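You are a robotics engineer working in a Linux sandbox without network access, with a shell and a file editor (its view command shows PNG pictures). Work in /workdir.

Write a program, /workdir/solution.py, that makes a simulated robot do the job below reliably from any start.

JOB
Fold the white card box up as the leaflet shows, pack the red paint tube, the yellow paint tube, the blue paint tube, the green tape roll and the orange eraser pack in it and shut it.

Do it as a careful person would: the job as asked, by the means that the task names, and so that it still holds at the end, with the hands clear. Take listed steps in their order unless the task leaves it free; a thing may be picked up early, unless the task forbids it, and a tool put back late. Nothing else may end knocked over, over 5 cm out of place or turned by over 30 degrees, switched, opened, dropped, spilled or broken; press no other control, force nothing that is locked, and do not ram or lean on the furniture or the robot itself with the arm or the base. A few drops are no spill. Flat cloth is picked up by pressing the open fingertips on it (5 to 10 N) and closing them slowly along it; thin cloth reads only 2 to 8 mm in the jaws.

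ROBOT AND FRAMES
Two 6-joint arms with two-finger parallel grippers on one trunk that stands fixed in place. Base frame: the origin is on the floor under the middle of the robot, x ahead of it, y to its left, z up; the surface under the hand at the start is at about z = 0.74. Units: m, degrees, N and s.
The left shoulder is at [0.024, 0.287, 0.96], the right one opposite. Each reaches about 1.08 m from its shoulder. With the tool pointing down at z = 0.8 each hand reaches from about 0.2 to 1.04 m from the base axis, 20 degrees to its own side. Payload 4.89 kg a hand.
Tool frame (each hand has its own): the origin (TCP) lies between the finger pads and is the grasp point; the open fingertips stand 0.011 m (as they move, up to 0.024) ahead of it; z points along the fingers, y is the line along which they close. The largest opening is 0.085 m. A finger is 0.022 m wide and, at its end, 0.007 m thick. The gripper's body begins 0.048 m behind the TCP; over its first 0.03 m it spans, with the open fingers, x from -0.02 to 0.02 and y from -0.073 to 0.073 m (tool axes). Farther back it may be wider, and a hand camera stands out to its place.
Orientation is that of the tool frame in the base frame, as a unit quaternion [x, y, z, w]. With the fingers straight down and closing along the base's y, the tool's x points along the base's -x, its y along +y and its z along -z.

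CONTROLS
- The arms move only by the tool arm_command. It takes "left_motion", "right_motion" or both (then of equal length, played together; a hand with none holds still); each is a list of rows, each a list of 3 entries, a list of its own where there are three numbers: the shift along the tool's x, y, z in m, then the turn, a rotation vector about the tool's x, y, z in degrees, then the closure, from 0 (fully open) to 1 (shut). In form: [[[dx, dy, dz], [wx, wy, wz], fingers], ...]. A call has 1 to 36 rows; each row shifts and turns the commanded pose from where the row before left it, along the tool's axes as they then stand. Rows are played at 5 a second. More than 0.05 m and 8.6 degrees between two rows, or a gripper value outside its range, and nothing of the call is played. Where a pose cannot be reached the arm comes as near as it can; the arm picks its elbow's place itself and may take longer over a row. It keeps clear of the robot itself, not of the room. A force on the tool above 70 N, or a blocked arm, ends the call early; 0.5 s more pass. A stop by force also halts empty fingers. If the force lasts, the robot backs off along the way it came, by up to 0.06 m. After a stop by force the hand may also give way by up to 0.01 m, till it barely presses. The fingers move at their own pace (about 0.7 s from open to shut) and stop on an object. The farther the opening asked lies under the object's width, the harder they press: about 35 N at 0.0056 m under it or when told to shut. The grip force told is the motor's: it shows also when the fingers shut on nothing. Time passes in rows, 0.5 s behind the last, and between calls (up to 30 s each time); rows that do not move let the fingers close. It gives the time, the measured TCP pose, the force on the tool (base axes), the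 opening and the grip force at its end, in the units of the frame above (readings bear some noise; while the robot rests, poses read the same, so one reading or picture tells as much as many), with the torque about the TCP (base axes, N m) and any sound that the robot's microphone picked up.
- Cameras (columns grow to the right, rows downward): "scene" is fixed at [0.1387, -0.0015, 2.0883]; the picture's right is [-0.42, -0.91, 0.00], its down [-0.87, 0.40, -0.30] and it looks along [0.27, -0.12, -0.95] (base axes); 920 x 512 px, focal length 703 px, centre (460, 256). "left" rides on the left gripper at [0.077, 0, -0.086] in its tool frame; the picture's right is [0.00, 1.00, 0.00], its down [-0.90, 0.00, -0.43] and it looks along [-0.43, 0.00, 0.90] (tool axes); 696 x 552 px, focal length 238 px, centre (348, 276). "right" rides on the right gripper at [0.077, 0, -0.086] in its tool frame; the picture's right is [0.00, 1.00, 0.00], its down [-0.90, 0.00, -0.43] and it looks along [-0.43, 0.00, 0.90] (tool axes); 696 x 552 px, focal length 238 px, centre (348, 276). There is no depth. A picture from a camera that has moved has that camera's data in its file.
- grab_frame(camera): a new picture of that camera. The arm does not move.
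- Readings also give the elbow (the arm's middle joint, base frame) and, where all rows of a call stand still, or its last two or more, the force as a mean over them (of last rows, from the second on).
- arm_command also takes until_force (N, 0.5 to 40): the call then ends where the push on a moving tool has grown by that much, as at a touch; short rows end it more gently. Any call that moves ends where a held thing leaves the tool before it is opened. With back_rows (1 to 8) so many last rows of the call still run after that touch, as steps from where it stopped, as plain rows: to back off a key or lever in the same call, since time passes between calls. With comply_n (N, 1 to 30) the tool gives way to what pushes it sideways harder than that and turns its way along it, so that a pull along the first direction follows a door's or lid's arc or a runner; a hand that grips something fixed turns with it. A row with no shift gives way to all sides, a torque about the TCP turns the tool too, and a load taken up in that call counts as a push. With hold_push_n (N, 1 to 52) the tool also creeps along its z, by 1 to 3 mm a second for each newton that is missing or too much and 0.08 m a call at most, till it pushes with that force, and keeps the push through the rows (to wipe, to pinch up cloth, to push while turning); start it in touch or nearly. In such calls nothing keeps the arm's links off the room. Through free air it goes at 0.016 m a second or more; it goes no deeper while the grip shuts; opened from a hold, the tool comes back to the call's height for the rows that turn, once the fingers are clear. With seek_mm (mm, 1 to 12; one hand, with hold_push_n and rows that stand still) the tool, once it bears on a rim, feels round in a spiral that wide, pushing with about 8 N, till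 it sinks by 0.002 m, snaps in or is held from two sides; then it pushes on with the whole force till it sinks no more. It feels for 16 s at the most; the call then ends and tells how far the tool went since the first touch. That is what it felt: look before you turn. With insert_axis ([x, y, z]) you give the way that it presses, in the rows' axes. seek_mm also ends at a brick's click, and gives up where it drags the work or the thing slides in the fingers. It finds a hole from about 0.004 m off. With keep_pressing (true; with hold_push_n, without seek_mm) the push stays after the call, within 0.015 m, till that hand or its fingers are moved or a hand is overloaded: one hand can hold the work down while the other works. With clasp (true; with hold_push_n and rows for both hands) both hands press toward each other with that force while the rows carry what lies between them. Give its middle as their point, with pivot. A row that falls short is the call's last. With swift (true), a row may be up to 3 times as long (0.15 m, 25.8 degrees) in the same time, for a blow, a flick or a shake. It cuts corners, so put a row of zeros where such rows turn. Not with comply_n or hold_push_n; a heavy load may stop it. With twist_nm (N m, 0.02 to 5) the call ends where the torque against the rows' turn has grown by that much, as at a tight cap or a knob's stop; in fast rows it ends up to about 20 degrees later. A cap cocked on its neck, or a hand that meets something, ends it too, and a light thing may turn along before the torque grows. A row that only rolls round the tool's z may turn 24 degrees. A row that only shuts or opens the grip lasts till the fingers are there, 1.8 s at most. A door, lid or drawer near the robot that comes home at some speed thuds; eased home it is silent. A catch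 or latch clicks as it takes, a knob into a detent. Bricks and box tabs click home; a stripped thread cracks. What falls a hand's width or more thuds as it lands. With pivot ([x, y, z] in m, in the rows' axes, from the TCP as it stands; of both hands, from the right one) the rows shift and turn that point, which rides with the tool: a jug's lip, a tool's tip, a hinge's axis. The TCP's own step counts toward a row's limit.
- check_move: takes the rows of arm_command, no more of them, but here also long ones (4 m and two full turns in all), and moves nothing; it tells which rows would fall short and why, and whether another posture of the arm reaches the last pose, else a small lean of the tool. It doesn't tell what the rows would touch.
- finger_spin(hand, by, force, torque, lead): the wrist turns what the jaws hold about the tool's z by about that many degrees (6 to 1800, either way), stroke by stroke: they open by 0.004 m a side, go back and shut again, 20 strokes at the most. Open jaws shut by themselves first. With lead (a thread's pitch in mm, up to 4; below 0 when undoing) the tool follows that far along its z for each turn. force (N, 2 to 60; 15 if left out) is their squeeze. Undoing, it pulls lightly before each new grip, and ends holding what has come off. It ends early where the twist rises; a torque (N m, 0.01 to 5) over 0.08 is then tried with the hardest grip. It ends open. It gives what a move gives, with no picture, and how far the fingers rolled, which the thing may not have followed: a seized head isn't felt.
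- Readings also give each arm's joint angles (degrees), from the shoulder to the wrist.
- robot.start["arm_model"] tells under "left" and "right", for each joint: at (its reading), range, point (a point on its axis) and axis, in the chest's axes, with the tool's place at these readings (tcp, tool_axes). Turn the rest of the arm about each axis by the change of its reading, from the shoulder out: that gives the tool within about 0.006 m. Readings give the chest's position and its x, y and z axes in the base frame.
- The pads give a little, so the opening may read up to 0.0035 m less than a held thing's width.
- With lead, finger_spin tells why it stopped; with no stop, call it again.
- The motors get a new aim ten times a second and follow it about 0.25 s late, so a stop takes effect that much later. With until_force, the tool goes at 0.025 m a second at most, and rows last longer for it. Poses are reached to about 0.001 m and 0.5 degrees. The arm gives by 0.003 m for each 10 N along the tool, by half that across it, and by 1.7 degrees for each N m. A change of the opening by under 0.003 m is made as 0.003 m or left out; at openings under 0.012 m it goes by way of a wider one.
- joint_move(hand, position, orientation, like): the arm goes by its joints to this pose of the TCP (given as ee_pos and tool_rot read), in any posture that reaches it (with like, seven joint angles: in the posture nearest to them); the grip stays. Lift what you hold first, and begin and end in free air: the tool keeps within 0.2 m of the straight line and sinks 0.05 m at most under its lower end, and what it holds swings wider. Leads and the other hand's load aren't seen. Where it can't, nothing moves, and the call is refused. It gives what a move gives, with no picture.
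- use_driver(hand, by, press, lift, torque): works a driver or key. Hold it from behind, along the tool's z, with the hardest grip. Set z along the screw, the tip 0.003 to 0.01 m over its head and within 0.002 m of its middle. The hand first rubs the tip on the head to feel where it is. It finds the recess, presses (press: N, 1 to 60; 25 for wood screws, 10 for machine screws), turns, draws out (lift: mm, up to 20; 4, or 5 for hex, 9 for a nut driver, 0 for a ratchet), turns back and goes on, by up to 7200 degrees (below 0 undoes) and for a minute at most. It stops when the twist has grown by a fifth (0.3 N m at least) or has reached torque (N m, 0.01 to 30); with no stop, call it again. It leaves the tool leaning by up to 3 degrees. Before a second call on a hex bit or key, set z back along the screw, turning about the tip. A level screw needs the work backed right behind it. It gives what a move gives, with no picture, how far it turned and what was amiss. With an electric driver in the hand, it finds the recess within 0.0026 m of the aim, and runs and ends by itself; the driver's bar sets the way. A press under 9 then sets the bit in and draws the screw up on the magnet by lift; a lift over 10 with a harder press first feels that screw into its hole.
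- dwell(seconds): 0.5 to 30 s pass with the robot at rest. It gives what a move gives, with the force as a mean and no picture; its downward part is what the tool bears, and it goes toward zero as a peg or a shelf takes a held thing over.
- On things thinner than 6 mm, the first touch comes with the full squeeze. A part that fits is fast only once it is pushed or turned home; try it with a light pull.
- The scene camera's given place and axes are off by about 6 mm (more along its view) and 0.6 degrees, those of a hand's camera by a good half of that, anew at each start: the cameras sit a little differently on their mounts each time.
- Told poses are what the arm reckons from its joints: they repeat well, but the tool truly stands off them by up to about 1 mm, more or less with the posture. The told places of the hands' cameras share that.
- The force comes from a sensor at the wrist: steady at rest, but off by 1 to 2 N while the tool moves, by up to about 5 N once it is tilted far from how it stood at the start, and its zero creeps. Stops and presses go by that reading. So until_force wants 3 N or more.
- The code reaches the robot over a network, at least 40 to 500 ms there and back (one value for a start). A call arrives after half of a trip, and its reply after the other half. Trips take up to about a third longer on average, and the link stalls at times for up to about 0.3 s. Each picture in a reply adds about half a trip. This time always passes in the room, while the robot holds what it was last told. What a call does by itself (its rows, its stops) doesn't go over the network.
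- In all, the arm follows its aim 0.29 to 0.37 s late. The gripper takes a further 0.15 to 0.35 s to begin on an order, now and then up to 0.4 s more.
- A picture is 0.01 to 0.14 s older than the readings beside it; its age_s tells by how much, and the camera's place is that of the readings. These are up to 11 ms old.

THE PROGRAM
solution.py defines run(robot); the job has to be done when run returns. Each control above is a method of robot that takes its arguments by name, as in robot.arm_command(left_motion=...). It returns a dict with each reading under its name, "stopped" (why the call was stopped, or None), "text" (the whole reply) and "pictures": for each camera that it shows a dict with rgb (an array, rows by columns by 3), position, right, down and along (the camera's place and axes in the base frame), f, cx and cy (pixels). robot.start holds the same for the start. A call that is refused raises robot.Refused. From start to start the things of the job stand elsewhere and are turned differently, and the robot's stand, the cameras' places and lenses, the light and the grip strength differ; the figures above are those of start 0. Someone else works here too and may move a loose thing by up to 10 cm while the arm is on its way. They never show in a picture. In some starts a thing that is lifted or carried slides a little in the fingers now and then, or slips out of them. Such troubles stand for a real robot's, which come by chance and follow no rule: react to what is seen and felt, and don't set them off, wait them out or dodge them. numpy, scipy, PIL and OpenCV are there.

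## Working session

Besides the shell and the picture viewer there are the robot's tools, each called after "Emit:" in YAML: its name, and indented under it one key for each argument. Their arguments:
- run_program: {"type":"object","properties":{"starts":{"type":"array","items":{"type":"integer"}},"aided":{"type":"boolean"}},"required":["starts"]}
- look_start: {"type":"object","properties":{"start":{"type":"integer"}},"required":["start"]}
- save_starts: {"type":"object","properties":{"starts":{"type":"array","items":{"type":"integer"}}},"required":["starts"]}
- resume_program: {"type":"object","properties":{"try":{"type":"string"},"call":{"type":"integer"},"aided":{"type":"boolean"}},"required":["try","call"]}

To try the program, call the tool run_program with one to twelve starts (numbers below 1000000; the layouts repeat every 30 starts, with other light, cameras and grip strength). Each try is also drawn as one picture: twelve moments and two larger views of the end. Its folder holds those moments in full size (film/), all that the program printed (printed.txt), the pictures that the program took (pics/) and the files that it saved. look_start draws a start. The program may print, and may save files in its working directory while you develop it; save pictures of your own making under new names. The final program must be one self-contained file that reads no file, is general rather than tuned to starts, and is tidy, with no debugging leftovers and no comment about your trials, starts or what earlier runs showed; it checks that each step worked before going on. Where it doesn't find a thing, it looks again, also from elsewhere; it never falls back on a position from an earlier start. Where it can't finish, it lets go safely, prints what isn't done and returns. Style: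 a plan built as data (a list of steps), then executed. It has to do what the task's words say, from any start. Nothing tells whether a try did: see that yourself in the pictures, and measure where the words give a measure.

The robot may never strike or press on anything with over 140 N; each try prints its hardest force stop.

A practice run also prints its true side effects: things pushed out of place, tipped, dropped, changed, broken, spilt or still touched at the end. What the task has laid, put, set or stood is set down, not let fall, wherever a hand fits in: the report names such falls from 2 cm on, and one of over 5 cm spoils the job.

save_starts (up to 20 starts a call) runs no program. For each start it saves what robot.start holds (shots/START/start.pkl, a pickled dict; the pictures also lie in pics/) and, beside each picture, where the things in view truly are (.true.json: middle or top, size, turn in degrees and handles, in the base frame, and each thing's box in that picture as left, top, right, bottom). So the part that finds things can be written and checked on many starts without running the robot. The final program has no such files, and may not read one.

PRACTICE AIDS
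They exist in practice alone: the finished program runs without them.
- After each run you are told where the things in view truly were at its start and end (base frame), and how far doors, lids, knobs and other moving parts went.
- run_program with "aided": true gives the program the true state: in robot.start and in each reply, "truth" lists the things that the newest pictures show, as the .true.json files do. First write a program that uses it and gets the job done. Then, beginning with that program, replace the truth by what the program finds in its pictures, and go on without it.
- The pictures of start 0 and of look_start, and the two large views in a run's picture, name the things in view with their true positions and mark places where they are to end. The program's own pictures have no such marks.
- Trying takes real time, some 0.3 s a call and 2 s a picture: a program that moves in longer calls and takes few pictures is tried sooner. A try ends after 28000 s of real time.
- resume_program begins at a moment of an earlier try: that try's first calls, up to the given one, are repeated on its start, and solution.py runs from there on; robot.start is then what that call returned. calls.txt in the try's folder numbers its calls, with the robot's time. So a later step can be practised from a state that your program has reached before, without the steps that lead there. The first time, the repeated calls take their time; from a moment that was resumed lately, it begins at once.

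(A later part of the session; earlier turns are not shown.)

```bash
cd /workdir; wc -l src/*.py; cat src/a_core.py
```

```text
  246 src/a_core.py
  327 src/b_sight.py
   15 src/build.py
  801 src/c_job.py
   17 src/collect.py
   55 src/d_plan.py
   59 src/z_dev.py
 1520 total
"""Folds a mailer box from its flat blank, packs five things in it and shuts it.

Lengths are in mm and angles in degrees. The box's own frame has its origin under the middle of
its floor, with x towards its right side and y towards its lid.
"""
from collections import namedtuple

import cv2
import numpy as np
from scipy.optimize import least_squares
from scipy.spatial import KDTree
from scipy.spatial.transform import Rotation

HANDS = ("left", "right")
AHEAD, LEFT, UP = np.eye(3)
SHOULDER = {"left": np.array([24.0, 287.0, 0.0]), "right": np.array([24.0, -287.0, 0.0])}
FULL_OPENING = 85.3
HALF_TIP = 11.0
FINGER = 6.7
ROLL_LIMIT = 160.0


class Setback(Exception):
    """A step did not have the effect that it should have."""


def require(condition, complaint):
    if not condition:
        raise Setback(complaint)


# ---------------------------------------------------------------------------------------- geometry

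def vec(*parts):
    return np.array(parts, float)


def unit(v):
    return np.asarray(v, float) / np.linalg.norm(v)


def sin(degrees):
    return np.sin(np.radians(degrees))


def cos(degrees):
    return np.cos(np.radians(degrees))


def wrap(degrees):
    return (degrees + 180.0) % 360.0 - 180.0


def heading(v):
    return np.degrees(np.arctan2(v[1], v[0]))


def level(degrees):
    return vec(cos(degrees), sin(degrees), 0)


def turn(axis, degrees):
    return Rotation.from_rotvec(unit(axis) * np.radians(degrees)).as_matrix()


def angle_between(a, b):
    return np.degrees(Rotation.from_matrix(a.T @ b).magnitude())


class Frame:
    """A place on the table and a turn about the vertical."""

    def __init__(self, origin, yaw):
        self.origin, self.yaw, self.R = np.asarray(origin, float), float(yaw), turn(UP, yaw)

    def at(self, x, y, z=0.0):
        return self.origin + self.along(x, y, z)

    def along(self, x, y, z=0.0):
        return self.R @ vec(x, y, z)

    def world(self, points):
        return self.origin + np.asarray(points, float) @ self.R.T

    def local(self, points):
        return (np.asarray(points, float) - self.origin) @ self.R

    def gap(self, other, reach):
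        """How far a point within `reach` of the origin may differ between the two frames."""
        return np.linalg.norm((self.origin - other.origin)[:2]) + reach * np.radians(abs(wrap(self.yaw - other.yaw)))


# -------------------------------------------------------------------------------------------- arms

Way = namedtuple("Way", "place axes opening")


def other(hand):
    return HANDS[hand == "left"]


def own_side(hand):
    return LEFT if hand == "left" else -LEFT


def aim(fingers, camera):
    """Tool axes with the fingers along one direction and the camera on the side of the other."""
    z = unit(fingers)
    x = unit(camera - z * np.dot(z, camera))
    return np.column_stack([x, np.cross(z, x), z])


def upright(camera):
    return aim(-UP, camera)


def leaning(away, lean, camera):
    return aim(-sin(lean) * away - cos(lean) * UP, camera)


def tip_length(opening):
    return 24.2 - 61.0 * (1 - np.sqrt(1 - ((opening / 2 - 5) / 61.0) ** 2))


def way(point, axes, opening=0.0, offset=(0.0, 0.0)):
    """The waypoint that puts a point of the fingertips' end plane on `point`."""
    return Way(point - axes @ vec(*offset, tip_length(opening)), axes, opening)


def touch(point, axes, toward):
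    """The waypoint that puts on `point` the corner of the shut fingertips that is foremost `toward`."""
    return way(point, axes, 0.0, np.sign(np.round(axes.T @ toward, 2))[:2] * (HALF_TIP, FINGER))


def shifted(waypoint, by):
    return waypoint._replace(place=waypoint.place + by)


def roll(hand, place, axes):
    """The last joint's angle: how far the camera stands round from facing the hand's shoulder."""
    camera = Rotation.align_vectors([-UP], [axes[:, 2]])[0].apply(axes[:, 0])
    return wrap(heading(camera) - heading(SHOULDER[hand] - place))


class Arms:
    """Both arms, driven through waypoints in the base frame."""

    def __init__(self, robot):
        self.robot, self.state, self.clicks = robot, robot.start, 0
        self.aimed = {hand: Way(*self.pose(hand), min(self.width(hand), FULL_OPENING)) for hand in HANDS}

    def pose(self, hand):
        return (1000 * np.array(self.state[hand + "_ee_pos"]),
                Rotation.from_quat(self.state[hand + "_tool_rot"]).as_matrix())

    def here(self, hand):
        return Way(*self.pose(hand), self.aimed[hand].opening)

    def tip(self, hand):
        place, axes = self.pose(hand)
        return place + axes[:, 2] * tip_length(self.width(hand))

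    def width(self, hand):
        return 1000 * self.state[hand + "_width"]

    def grips(self, hand):
        return self.state[hand + "_finger_force"] > 1.5

    def force(self, hand):
        return np.array(self.state[hand + "_contact_force"])

    def _take(self, reply):
        self.state = reply
        self.clicks += reply["text"].partition("heard")[2].partition("\n")[0].count("click")

    def wait(self, seconds):
        self._take(self.robot.dwell(seconds=seconds))

    def steady_force(self, hand, seconds=0.6):
        self.wait(seconds)
        return self.force(hand)

    def _rows(self, paths, speed, spin):
        now = {hand: self.aimed[hand] for hand in paths}
        rows = {hand: [] for hand in paths}
        for i in range(max(map(len, paths.values()))):
            goal = {hand: path[min(i, len(path) - 1)] for hand, path in paths.items()}
            count = max(int(np.ceil(max(5 * np.linalg.norm(goal[hand].place - now[hand].place) / speed,
                                        5 * angle_between(now[hand].axes, goal[hand].axes) / spin, 0.5)))
                        for hand in paths)
            for hand in paths:
                a, b = now[hand], goal[hand]
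                twist = Rotation.from_matrix(a.axes.T @ b.axes).as_rotvec()
                rows[hand] += [Way(a.place + (b.place - a.place) * t, a.axes @ Rotation.from_rotvec(twist * t).as_matrix(),
                                   a.opening + (b.opening - a.opening) * t) for t in np.arange(1, count + 1) / count]
            now = goal
        return rows

    def _play(self, rows, options):
        motion = {}
        for hand, ways in rows.items():
            motion[hand + "_motion"] = [
                [(a.axes.T @ (b.place - a.place) / 1000).tolist(),
                 Rotation.from_matrix(a.axes.T @ b.axes).as_rotvec(degrees=True).tolist(),
                 float(np.clip(1 - b.opening / FULL_OPENING, 0, 1))] for a, b in zip([self.aimed[hand]] + ways, ways)]
        self._take(self.robot.arm_command(**motion, **options))
        stop = self.state["stopped"] or ("out of reach" if "short by" in self.state["text"] else None)
        for hand, ways in rows.items():
            self.aimed[hand] = Way(*self.pose(hand), ways[-1].opening) if stop else ways[-1]
        return stop

    def attempt(self, paths, speed=230.0, spin=42.0, loaded=False, **options):
        """Plays a path for each hand and tells why they stopped early, if they did.

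        A free hand starts from where it is; a `loaded` one from the aim that it is pushed off."""
        for hand in paths:
            if not loaded and np.linalg.norm(self.aimed[hand].place - self.pose(hand)[0]) < 2.0:
                self.aimed[hand] = self.here(hand)
        rows = self._rows(paths, speed, spin)
        for first in range(0, max(map(len, rows.values())), 36):
            stop = self._play({hand: ways[first:first + 36] for hand, ways in rows.items()}, options)
            if stop:
                return stop
        return None

    def move(self, paths, **options):
        """Plays the paths to their end. Card that slips from between the fingers is no reason to stop."""
        stop = self.attempt(paths, **options)
        if stop and "left the tool" in stop:
            nearest = {hand: int(np.argmin([np.linalg.norm(w.place - self.pose(hand)[0]) for w in path]))
                       for hand, path in paths.items()}
            stop = self.attempt({hand: path[nearest[hand]:] for hand, path in paths.items()}, **options)
        require(not stop, f"a move was stopped: {stop}")

    def route(self, hand, goal):
        """Two waypoints to `goal` that turn the wrist the way round that it can go."""
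        place, axes = self.pose(hand)
        middle = (place + goal.place) / 2
        halfway = (roll(hand, place, axes) + roll(hand, goal.place, goal.axes)) / 2
        camera = level(heading(SHOULDER[hand] - middle) + halfway)
        return [Way(middle, aim(axes[:, 2] + goal.axes[:, 2], camera), goal.opening), goal]

    def travel(self, goals, **options):
        self.move({hand: self.route(hand, goal) for hand, goal in goals.items()}, **options)
```

```bash
cd /workdir; sed -n 1,520p src/c_job.py
```

```text
# --------------------------------------------------------------------------------------------- job

HALF_CARD = CARD / 2
ARM_STIFFNESS = 3.0
BACK_HINGE = 69.0
BACK_LENGTH, LID_LENGTH, FLAP_LENGTH = 44.8, 128.2, 36.0
LID_UPRIGHT, LID_OPEN = (62.0, 90.0), (47.0, 62.0)
SHAPE_MIDDLE = 104.0
OVER_THINGS, OVER_WALLS = 36.0, 72.0

# Pairs of fingertip places and camera headings from which the hands overlook the table.
LOOKOUTS = [{"left": ((560, 280, 1070), 90), "right": ((560, -190, 1070), -90)},
            {"left": ((620, 180, 1040), 170), "right": ((620, -160, 1040), -170)},
            {"left": ((480, 330, 1000), 60), "right": ((480, -280, 1000), -60)}]


def along_lid(slopes, distance):
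    """The y and z of a point that far along the lid, for these slopes of back wall and lid."""
    return vec(BACK_HINGE, HALF_CARD) + BACK_LENGTH * level(slopes[0])[:2] + distance * level(slopes[1])[:2]


class Crease:
    """A crease whose panel lies towards `out`, and a shut hand that works on it from outside."""

    def __init__(self, hinge, out, camera):
        self.hinge, self.out, self.upright = hinge, out, upright(camera)
        self.nose = -(self.upright.T @ out)[:2] * (HALF_TIP, FINGER)

    def corner(self, reach, height, lean=0.0):
        """The fingertips' inner corner stands this far out from the crease and over it."""
        axes = turn(np.cross(UP, self.out), lean) @ self.upright
        return way(self.hinge + reach * self.out + height * UP, axes, 0.0, self.nose)

    def on_panel(self, angle, radius, lean):
        return self.corner(radius * cos(angle) + HALF_CARD * sin(angle),
                           radius * sin(angle) - HALF_CARD * cos(angle), lean)

    def carrying(self, angle, length):
        """The panel's far edge rides on the finger's flank; once the panel is steep, the fingertips are behind it."""
        lean = np.interp(angle, (10, 70), (0, 20))
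        flank = max(angle, 90 - lean)
        return self.corner(length * cos(angle) - 18 * cos(flank), length * sin(angle) - 18 * sin(flank), lean)


class Job:
    """The steps of the job, and what is known of the table while they are done."""

    def __init__(self, robot):
        self.robot, self.arms = robot, Arms(robot)
        self.mounts, self.tints = {hand: np.zeros(6) for hand in HANDS}, {}
        self.rims = dict(FLAT_RIMS)
        self.box = self.room = self.clutter = self.sides = self.holding = self.pinching = self.carrying = None
        self.places, self.ceiling = {}, 130.0
        DEV["job"] = self  #DEV

    # ----- looking

    def look(self, hand):
        self.arms.wait(0.5)
        picture = self.robot.grab_frame(camera=hand)["pictures"][hand]
        if hand not in self.tints:
            self.tints[hand] = table_tint(picture["rgb"])
        return View(picture, self.arms.width(hand), self.tints[hand], self.mounts[hand])

    def outline(self):
        return np.vstack(list(self.rims.values()))

    def lookouts(self):
        """Yields the hands' pictures from more and more places over the table."""
        views = []
        for lookout in LOOKOUTS:
            self.fly({hand: way(vec(*place), upright(level(camera))) for hand, (place, camera) in lookout.items()})
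            views += [self.look(hand) for hand in HANDS]
            yield views

    def find_blank(self):
        for views in self.lookouts():
            self.box = find_box(views, self.outline(), vec(580, 0), 320, range(0, 360, 4))
            if self.box:
                self.room, self.clutter = find_room(views, self.box)
                note("room", self.room.ravel()); note_box()  #DEV
                return
        raise Setback("the blank is not found")

    def find_things(self, names):
        """Looks for things all over the table and tells which ones it did not find."""
        missing = list(names)
        for views in self.lookouts():
            for name in list(missing):
                place = find_thing(views, THINGS[name], self.room.mean(axis=0), np.ptp(self.room, axis=0) / 2 + 120, self.clutter)
                note_thing(name, place)  #DEV
                if place:
                    self.places[name] = place
                    missing.remove(name)
            if not missing:
                break
        return missing

    def find_in_box(self, names):
        """Looks into the box from up to three sides, since glare may hide a thing. Tells what it did not find."""
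        missing = list(names)
        self.overlook("left")
        for x, y in ((0, -1), (-1, -0.5), (1, -1)):
            camera = unit(self.box.along(x, y))
            self.arms.travel({"left": way(self.box.at(0, 0, 125) - 20 * camera, upright(camera))})
            view = self.look("left")
            for name in list(missing):
                place = find_thing([view], THINGS[name], self.box.origin, 85)
                note_thing(name, place)  #DEV
                if place and self.in_box(place):
                    self.places[name] = place
                    missing.remove(name)
            if not missing:
                break
        return missing

    def sight_box(self, view):
        """Takes the box's place anew from a picture, and tells by how much it had changed."""
        before = self.box
        box = fit_box([view], self.outline(), before) or find_box([view], self.outline(), before.origin, 130,
                                                                  before.yaw + np.arange(-60, 61, 4))
        note("sight", DEV["fit"])  #DEV
        require(box, "the box is not where it was")
        self.box = box
        note_box()  #DEV
        return box.gap(before, 100)

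    def overlook(self, hand):
        """One hand looks down on the box while the other one keeps out of the way."""
        spot = self.box.at(0, 0, max(170, self.ceiling - 15))
        home = unit(SHOULDER[hand] - spot * (1, 1, 0))
        self.fly({hand: way(spot - 60 * home, upright(home)), other(hand): self.aside(other(hand))})
        self.sight_box(self.look(hand))

    def calibrate(self, hand):
        """Learns how a camera sits on its hand from pictures of the blank with the wrist turned three ways."""
        views = []
        for y, height, twist in ((-10, 190, -80), (50, 130, 0), (110, 190, 80)):
            spot = self.box.at(0, y, height)
            camera = level(heading(SHOULDER[hand] - spot) + twist * own_side(hand)[1])
            self.fly({hand: way(spot, upright(camera)), other(hand): self.aside(other(hand))})
            views.append(self.look(hand))
        box = fit_box(views, self.outline(), self.box, self.mounts[hand])
        note("mount", hand, np.round(self.mounts[hand], 2).tolist(), DEV["fit"])  #DEV
        singles = [box and fit_box([view], self.outline(), box) for view in views]
        if not all(single and single.gap(box, 100) < 1.5 for single in singles):
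            self.mounts[hand][:] = 0
            raise Setback("the pictures of the blank disagree")
        self.box = box
        note_box()  #DEV

    # ----- moving about

    def aside(self, hand):
        return way(vec(400, 0, TABLE + 260) + 500 * own_side(hand), upright(-AHEAD))

    def raised(self, waypoint):
        lack = TABLE + self.ceiling - waypoint.place[2]
        return shifted(waypoint, lack * UP) if lack > 10 else waypoint

    def rise(self, hands=HANDS):
        """Lifts the hands straight off whatever they work on."""
        paths = {hand: [self.raised(aim)] for hand, aim in self.arms.aimed.items()
                 if hand in hands and self.raised(aim) is not aim}
        if self.holding and self.holding[0] in hands:
            self.holding = None
        if paths:
            self.arms.move(paths, loaded=True)

    def fly(self, goals):
        """Takes hands to their goals high enough to clear the box."""
        self.rise(goals)
        self.arms.move({hand: self.arms.route(hand, self.raised(goal)) + [goal] for hand, goal in goals.items()})

    def hold(self, hand, spot, away, lean, brace, ready):
        """`hand` presses the card down at a spot of the box; the other one goes to `ready()` and looks.

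        The holding hand leans `away`, with its camera on top if the wrist can turn that way, and
        pushes sideways with the force `brace`, against what the other hand is going to do. A hand
        that has the lid keeps it, and with it the box in its place."""
        arms, worker = self.arms, other(hand)

        def over(height):
            point = self.box.at(*spot) + height * UP
            axes = leaning(away, lean, -away)
            return touch(point, axes if abs(roll(hand, point, axes)) < ROLL_LIMIT else leaning(away, lean, away), -UP)

        if self.holding == (hand, spot):
            self.fly({worker: ready()})
            return
        if self.pinching:
            self.fly({hand: over(110)})
        else:
            for _ in range(3):
                self.fly({hand: over(110), worker: ready()})
                if self.sight_box(self.look(worker)) < 8:
                    break
        arms.move({hand: [over(10)]})
        arms.move({hand: [over(-12)]}, speed=30)
        self.holding = hand, spot
        require(arms.force(hand)[2] > 15, "the holding hand met no card")
        arms.move({hand: [shifted(arms.aimed[hand], (arms.force(hand) + brace) * (1, 1, 0) / ARM_STIFFNESS)]}, loaded=True)
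        note("hold", hand, tip(hand))  #DEV
        require(self.pinching or self.sight_box(self.look(worker)) < 8, "the box slid away from the holding hand")

    def let_go(self):
        """Sets down what a hand still holds, opens the fingers a little and lifts both hands clear."""
        arms = self.arms
        if self.pinching and not self.holding:
            self.rise([other(self.pinching)])
            arms.attempt({self.pinching: [self.on_lid(self.pinching, LID_OPEN, -14)]}, speed=80)
        for hand in HANDS:
            if arms.width(hand) > 1 and arms.aimed[hand].opening < arms.width(hand) - 1:
                if hand == self.carrying:
                    arms.attempt({hand: [shifted(arms.here(hand), (TABLE + 2 - arms.tip(hand)[2]) * UP)]}, until_force=4)
                arms.attempt({hand: [arms.here(hand)._replace(opening=arms.width(hand) + 10)] * 5})
        self.carrying = self.pinching = None
        for hand in sorted(HANDS, key=lambda hand: -arms.tip(hand)[2]):
            if arms.attempt({hand: [self.raised(arms.aimed[hand])]}, loaded=True):
                arms.attempt({other(hand): [self.raised(arms.aimed[other(hand)])]
                              + arms.route(other(hand), self.aside(other(hand)))}, loaded=True)
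                arms.attempt({hand: [self.raised(arms.aimed[hand])]}, loaded=True)
        self.holding = None

    def lean_for(self, hand, away):
        """The direction nearest to `away` in which a hand can lean without getting in the other's way."""
        side = heading(own_side(hand))
        return level(side + np.clip(wrap(heading(away) - side), -45, 45))

    # ----- making room

    def cramped(self, box, sides, front):
        """By how much the table or the free room falls short for folding these parts at this place."""
        on_table, clear = [(x, y, 0) for x in (-96, 96) for y in (-69, 69)], list(BLANK + (0, 0, 0))
        for side in sides:
            on_table += [(side * 158, y, 0) for y in (-10, 10)]
            clear += [(side * x, y, 0) for x, span in ((255, 45), (205, 135)) for y in (-span, span)]
        if front:
            on_table += [(x, -176, 0) for x in (-12, 12)]
            clear += [(x, -255, 0) for x in (-70, 70)]
        near = np.maximum(self.room[0], (320, -np.inf))
        return max(0, (near - box.world(on_table)[:, :2]).max(), (box.world(clear)[:, :2] + 12 - self.room[1]).max())

    def working_place(self):
        """The nearest place where the blank has room for all its folds."""
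        places = [Frame(origin, self.box.yaw) for origin in grid_round(self.box.origin, 150, 6.0).reshape(-1, 3)]
        return min(places, key=lambda box: 30 * self.cramped(box, (-1, 1), True) + box.gap(self.box, 0))

    def lid_place(self):
        """Where both hands can work on the lid: at the table's near edge, with the lid pointing away."""
        (near, right), (far, left) = self.room
        x = max(near + 85, min(far - 380, 450))
        y = np.clip((right + left) / 2 - 30, -70, np.interp(x, (500, 580), (60, -20)))
        return Frame(vec(x, np.clip(y, right + 200, left - 230), TABLE), -90)

    def way_to_lid_place(self, box):
        """The tray's places from `box` on: it slides over, then turns about the middle of its outline."""
        goal = self.lid_place()
        yaws = np.linspace(box.yaw, box.yaw + wrap(goal.yaw - box.yaw), 13)
        places = [Frame(goal.at(0, SHAPE_MIDDLE) - turn(UP, yaw) @ vec(0, SHAPE_MIDDLE, 0), yaw) for yaw in yaws]
        return [Frame(origin, box.yaw) for origin in np.linspace(box.origin, places[0].origin, 8)] + places[1:]

    def outlines_to_come(self):
        """Where the box and the hands that fold it still have to go."""
        work, outlines = self.box, [self.lid_place().world(oblong(-180, 180, -200, 600))]
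        if "front" in self.rims:
            work = self.working_place()
            outlines += [Frame(origin, work.yaw).world(outline) for origin in np.linspace(self.box.origin, work.origin, 12)
                         for outline in (BLANK, oblong(-176, 176, -14, 14), oblong(-40, 40, -200, 0))]
        return outlines + [box.world(OPEN_BOX) for box in self.way_to_lid_place(work)]

    def clear_way(self):
        """Sets aside the things that lie on the blank or in the way of the folding."""
        self.places.clear()
        self.find_things(THINGS)
        grid = grid_round(self.room.mean(axis=0), (self.room[1] - self.room[0]) / 2, 3.0)
        busy = np.zeros(grid.shape[:2], np.uint8)
        for outline in self.outlines_to_come():
            stamp(busy, grid, outline)
        for name in list(self.places):
            masks = {key: np.zeros_like(busy) for key in self.places}
            for key, place in self.places.items():
                stamp(masks[key], grid, footprint(THINGS[key], place, 6))
            if (masks.pop(name) & busy).any():
                free = np.pad(1 - np.max([busy, *masks.values()], axis=0), 1)
                clearance = 3.0 * cv2.distanceTransform(free, cv2.DIST_L2, 5)[1:-1, 1:-1]
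                cost = np.linalg.norm(grid - self.places[name].origin, axis=2) - 30 * np.minimum(clearance, 62)
                spot = grid[np.unravel_index(cost.argmin(), cost.shape)]
                hand = self.hand_for((spot + self.places[name].origin) / 2)
                yaw = self.pick(hand, name)
                self.put(hand, name, Frame(spot, yaw))

    def drag(self, hand, spot, along, goals):
        """Pinches a standing wall that runs `along` at a spot of the box, and slides the box through `goals`."""
        arms = self.arms

        def pinching(box, height=0.0, opening=5.0):
            return way(box.at(*spot) + height * UP, upright(box.along(*along)), opening)

        self.fly({hand: pinching(self.box, 110, 28), other(hand): self.aside(other(hand))})
        self.sight_box(self.look(hand))
        arms.move({hand: [pinching(self.box, 30, 28)]})
        require(not arms.attempt({hand: [pinching(self.box, 0, 28)]}, until_force=5), "a finger landed on the wall")
        arms.move({hand: [pinching(self.box, 0, 0 if "front" in self.rims else 5)] * 6})
        note("pinch", tip(hand))  #DEV
        require(arms.width(hand) > 1, "the wall is not between the fingers")
        opening = arms.aimed[hand].opening
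        arms.move({hand: [pinching(box, 0, opening) for box in goals(self.box)]}, speed=90, spin=25, loaded=True)
        self.box = goals(self.box)[-1]
        arms.move({hand: [pinching(self.box, 0, 28)] * 5 + [pinching(self.box, 110, 28)]}, loaded=True)
        self.sight_box(self.look(hand))

    def shift_blank(self):
        """Pulls the blank by its standing side to where the other folds have room."""
        if self.cramped(self.box, (-1, 1), True) > 3:
            side, goal = self.sides[0], self.working_place()
            if goal.gap(self.box, 0) > 3:
                hand = self.side_hand(side)
                along = min(((0, 1), (0, -1)), key=lambda d: abs(roll(hand, self.box.origin, upright(self.box.along(*d)))))
                self.drag(hand, (side * 95.5, 0, 30), along, lambda box: [Frame(goal.origin, box.yaw)])
                require(self.box.gap(goal, 0) < 15, "the blank did not follow the hand")

    def square_up(self):
        """Slides the tray by its front wall to the place for the lid's folds."""
        def twist(choice):
            return max(abs(roll(choice[0], box.at(0, FRONT_MIDDLE), upright(box.along(choice[1], 0))))
                       for box in self.way_to_lid_place(self.box))

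        hand, camera = min(((hand, camera) for hand in HANDS for camera in (-1, 1)), key=twist)
        self.drag(hand, (0, FRONT_MIDDLE, 30), (camera, 0), self.way_to_lid_place)
        require(self.box.gap(self.lid_place(), 100) < 25, "the tray did not follow the hand")

    # ----- folding

    def feel_edge(self, hand, crease, length):
        """Slides a fingertip over the table against a panel's edge and corrects the crease's place by it."""
        arms = self.arms
        arms.move({hand: arms.route(hand, crease.corner(length + 7, 90)) + [crease.corner(length + 7, 5)]})
        path = [crease.corner(length + 6, -2)]
        for reach in length - np.arange(3.5, 13, 3):
            arms.move({hand: path + [crease.corner(reach, -2)]}, speed=20, loaded=not path)
            path = []
            note("feel", round(length - reach, 1), tip(hand))  #DEV
            if arms.force(hand) @ crease.out > 5:
                crease.hinge = crease.hinge + crease.out * (crease.out @ (arms.pose(hand)[0] - crease.corner(length, -2).place))
                note("hinge", self.box.local(crease.hinge))  #DEV
                return True
        return False

    def lift_edge(self, hand, crease, length, preloads, angle=28):
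        """Presses a fingertip against a flat panel's edge and lifts it by friction. Tells whether it met the edge."""
        for _ in range(3):
            if not self.feel_edge(hand, crease, length):
                return False
            arc = [crease.on_panel(*point) for point in np.linspace((0, length - preloads[0], 0), (angle, length - preloads[1], 9), 7)]
            self.arms.move({hand: [crease.corner(length - preloads[0], -2)] * 2 + arc[1:] + arc[-1:] * 6},
                           speed=20, loaded=True)
            note("first", tip(hand)); note_box()  #DEV
            if self.arms.force(hand) @ crease.out > 2.5:
                return True
        raise Setback("the edge slips off the finger")

    def pry(self, hand, crease, length, preloads, sag=0.0):
        """Raises a flat panel by its edge: a first lift leaves it ajar, a second one gets under it.

        A panel with creases of its own comes short by `sag` on the way."""
        arms = self.arms
        if self.lift_edge(hand, crease, length, preloads):
            arms.move({hand: [crease.on_panel(28, length + 4, 9), crease.corner(length + 5, 1)]}, speed=30, loaded=True)
        arc = [crease.on_panel(angle, length - 4 - sag * angle / 45, min(angle, 20)) for angle in range(3, 46, 3)]
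        arms.move({hand: [crease.corner(length + 3, -2)] + [crease.corner(length - 4, -2)] * 2 + arc}, speed=25)
        note("second", tip(hand)); note_box()  #DEV

    def overfold(self, hand, crease, radius, angle):
        """Bends a raised panel so far that it springs back to where it should stand."""
        arms = self.arms
        arc = [crease.on_panel(a, radius, np.clip(160 - a, 0, 20)) for a in np.linspace(70, angle, 12)]
        arms.move({hand: arc}, speed=40, loaded=True)
        pushed = arms.steady_force(hand, 6)
        note("over", tip(hand)); note_box()  #DEV
        arms.move({hand: arc[::-2] + [crease.on_panel(55, radius + 25, 20), crease.corner(radius + 15, 75, 10)]},
                  speed=60, loaded=True)
        resistance = (pushed - arms.steady_force(hand)) @ (sin(angle) * crease.out - cos(angle) * UP)
        note("resistance", round(resistance, 1)); note_box()  #DEV
        require(resistance > 1.2, "the panel slipped off the finger")

    def side_hand(self, side):
        out = self.box.along(side, 0)
        hand = self.hand_for(self.box.origin + out)
        return hand if abs(roll(hand, self.box.at(side * 120, 0), upright(out))) < ROLL_LIMIT else other(hand)

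    def hold_floor(self, side, ready):
        holder = other(self.side_hand(side))
        self.hold(holder, (-side * 25, 0, CARD), self.lean_for(holder, self.box.along(-side, 0)), 35,
                  self.box.along(5 * side, 0), ready)

    def raise_side(self, order):
        """Stands a side up; the one with more room comes first."""
        self.sides = self.sides or sorted((1, -1), key=lambda side: self.cramped(self.box, [side], False))
        side = self.sides[order]
        hand = self.side_hand(side)

        def crease():
            return Crease(self.box.at(side * 96.5, 0, HALF_CARD), self.box.along(side, 0), self.box.along(side, 0))

        self.hold_floor(side, lambda: crease().corner(20, 140))
        self.rims.pop(side, None)
        fold = crease()
        self.pry(hand, fold, 45, (6.5, 6.5))
        self.overfold(hand, fold, 39, 156)

    def fold_ear(self, order, end):
        """Sweeps an ear inwards round its crease. The finger rises on the way, to lift it over the slot."""
        arms, side = self.arms, self.sides[order]
        hand, angle = self.side_hand(side), 162 if end > 0 else 154

        def pushing(a, gap=0.0):
            box, lean = self.box, np.interp(a, (40, 105, 135), (88, 76, 82))
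            flat, inward = box.along(0, end), box.along(-side * sin(lean), 0, cos(lean))
            hinge = box.at(side * 96.5, end * 65.6, HALF_CARD) + 13 * box.along(side * cos(lean), 0, sin(lean))
            behind = HALF_CARD + HALF_TIP * abs(cos(a)) + 8 * abs(sin(a)) + gap
            return way(hinge + 33 * (cos(a) * flat + sin(a) * inward) - behind * (cos(a) * inward - sin(a) * flat),
                       leaning(box.along(side, 0), 5, box.along(side, 0)))

        self.hold_floor(side, lambda: shifted(pushing(-45, 6), 125 * UP))
        arms.move({hand: [shifted(pushing(-45, 6), 48 * UP), pushing(-45, 6)]})
        arms.move({hand: [pushing(a) for a in np.linspace(-45, angle, 20)]}, speed=60)
        arms.wait(5)
        note("ear", tip(hand)); note_box()  #DEV
        arms.move({hand: [pushing(a) for a in np.linspace(angle, 70, 7)[1:]] + [shifted(pushing(70), 48 * UP)]},
                  speed=80, loaded=True)
        table, seen = self.look(hand).read("table", self.box.world(patch(108, 124, 78, 100, 12) * (side, end, 1))[None])
        note("bare", seen.mean(), table[seen].mean()); note_box()  #DEV
        require(seen.any() and table[seen].mean() > 0.6, "the ear still sticks out")

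    def fold_front(self):
        """Stands the front wall up, rolls its inner half over the ears and presses the tabs home."""
        arms = self.arms
        choices = [(hand, np.sign(self.box.along(1, 0) @ (own_side(hand) - 0.8 * AHEAD))) for hand in HANDS[::-1]]
        hand, side = max(choices, key=lambda choice: own_side(choice[0]) @ self.box.along(0.4 * choice[1], -1))

        def crease():
            cameras = self.box.along(0, -1), self.box.along(0, 1)
            camera = min(cameras, key=lambda camera: abs(roll(hand, self.box.at(0, -150), upright(camera))))
            return Crease(self.box.at(0, -69, HALF_CARD), self.box.along(0, -1), camera)

        def narrow():
            return Crease(self.box.at(24 * side, -69, HALF_CARD), self.box.along(0, -1), self.box.along(side, 0))

        self.hold(other(hand), (-42 * side, 10, CARD), unit(self.box.along(-0.4 * side, 1)), 25, self.box.along(0, -5),
                  lambda: narrow().corner(25, 160))
        lift, fold = crease(), narrow()
        self.rims.pop("front", None)
        self.pry(hand, lift, 95.3, (4, 8), 7)
        arms.move({hand: [lift.on_panel(62, 83, 20)]}, speed=30, loaded=True)
        pushed = arms.steady_force(hand, 1.5)
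        note("lifted", tip(hand)); note_box()  #DEV
        arms.move({hand: [lift.on_panel(40, 90, 20), lift.corner(112, 35, 10)]}, speed=80, loaded=True)
        resistance = (pushed - arms.steady_force(hand)) @ lift.out
        note("ajar", round(resistance, 1)); note_box()  #DEV
        require(resistance > 1, "the front wall slipped off the finger")
        arms.travel({hand: fold.corner(112, 20, 20)})
        arms.move({hand: [fold.on_panel(*point) for point in ((15, 90, 20), (35, 88, 20), (55, 86, 20), (62, 82, 20),
                                                              (70, 80, 20), (80, 80, 10), (90, 80, 10))]}, speed=40)
        note("front up", tip(hand)); note_box()  #DEV
        arc = [fold.corner(-2 - 6.1 * sin(a / 2) - 30 * sin(a) + HALF_CARD * cos(a),
                           45.3 + 6.1 * cos(a / 2) + 30 * cos(a) + HALF_CARD * sin(a)) for a in (15, 30, 45, 60, 72, 84)]
        arms.move({hand: arc}, speed=30, loaded=True)
        note("rolled", tip(hand)); note_box()  #DEV

        def jaws(inner, height, opening):
            """The inner pad stands this far inside the crease."""
            return way(fold.hinge - (inner - opening / 2) * fold.out + (height - HALF_CARD) * UP, fold.upright, opening)

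        arms.move({hand: [jaws(29.1, 55.9, opening) for opening in np.linspace(0, 36, 10)]
                   + [jaws(29.1, 20, 36), jaws(28.5, 2.5, 30)]}, speed=30, loaded=True)
        note("straddled", tip(hand)); note_box()  #DEV
        for opening in (26, 22, 18, 15, 12, 9, 5.5):
            arms.move({hand: [jaws(opening / 2 + max(opening / 2 - 1.5, 3), 5.5, opening)] * 3}, speed=30, loaded=True)
            note("closing", tip(hand), arms.state[hand + "_finger_force"]); note_box()  #DEV
        arms.wait(2)
        note("waited", tip(hand)); note_box()  #DEV
        arms.move({hand: [jaws(13.5, 5.5, 21)] * 4 + [jaws(13.5, 62, 21), jaws(4, 62, 0)]}, speed=80, loaded=True)
        note("opened", tip(hand)); note_box()  #DEV
        for height in (41, 38):
            arms.move({hand: [jaws(4, 52, 0), jaws(4, height, 0), jaws(4, height, 0)]}, speed=20, loaded=True)
            note("pressed", tip(hand)); note_box()  #DEV
            if arms.clicks >= 2:
                break
        self.rise([hand])
        require(arms.clicks, "the tabs did not click into their slots")
        self.rims["tray"] = TRAY_RIM

    def hold_tray(self, hand, x):
        """One hand presses the tray's floor down for the other one's work on the lid."""
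        side = -1 if hand == "left" else 1
        self.hold(hand, (x, -18, CARD), self.box.along(side, 0), 35, self.box.along(0, 3),
                  lambda: way(self.box.at(-150 * side, 30, 200), upright(self.box.along(0, -1))))

    def on_lid(self, hand, slopes, beyond, opening=0.0, bend=0.0):
        """Jaws astride the flap with their tips `beyond` its crease, for these slopes of back wall and lid."""
        box, side = self.box, -1 if hand == "left" else 1
        up = box.along(0, cos(slopes[1] + bend), sin(slopes[1] + bend))
        return way(box.at(32 * side, *along_lid(slopes, LID_LENGTH)) + beyond * up,
                   aim(-cos(20) * up - sin(20) * box.along(side, 0), box.along(side, 0)), opening)

    def take_lid(self, hand, slopes, beyond):
        """Catches the edge of the sloping lid between open jaws, draws it upright and pinches it."""
        arms = self.arms

        def astride(slopes, gap, depth, opening):
            y, z = along_lid(slopes, LID_LENGTH + FLAP_LENGTH)
            return way(self.box.at(32 if hand == "right" else -32, y + gap - opening / 2, z - depth),
                       self.on_lid(hand, LID_UPRIGHT, 0).axes, opening)

        self.fly({hand: astride(slopes, 35, -35, 84)})
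        arms.move({hand: [astride(slopes, 35, 20, 84), astride(np.add(slopes, LID_UPRIGHT) / 2, 2, 25, 70),
                          astride(LID_UPRIGHT, 4, 28, 25), self.on_lid(hand, LID_UPRIGHT, beyond, 20)]}, speed=110)
```

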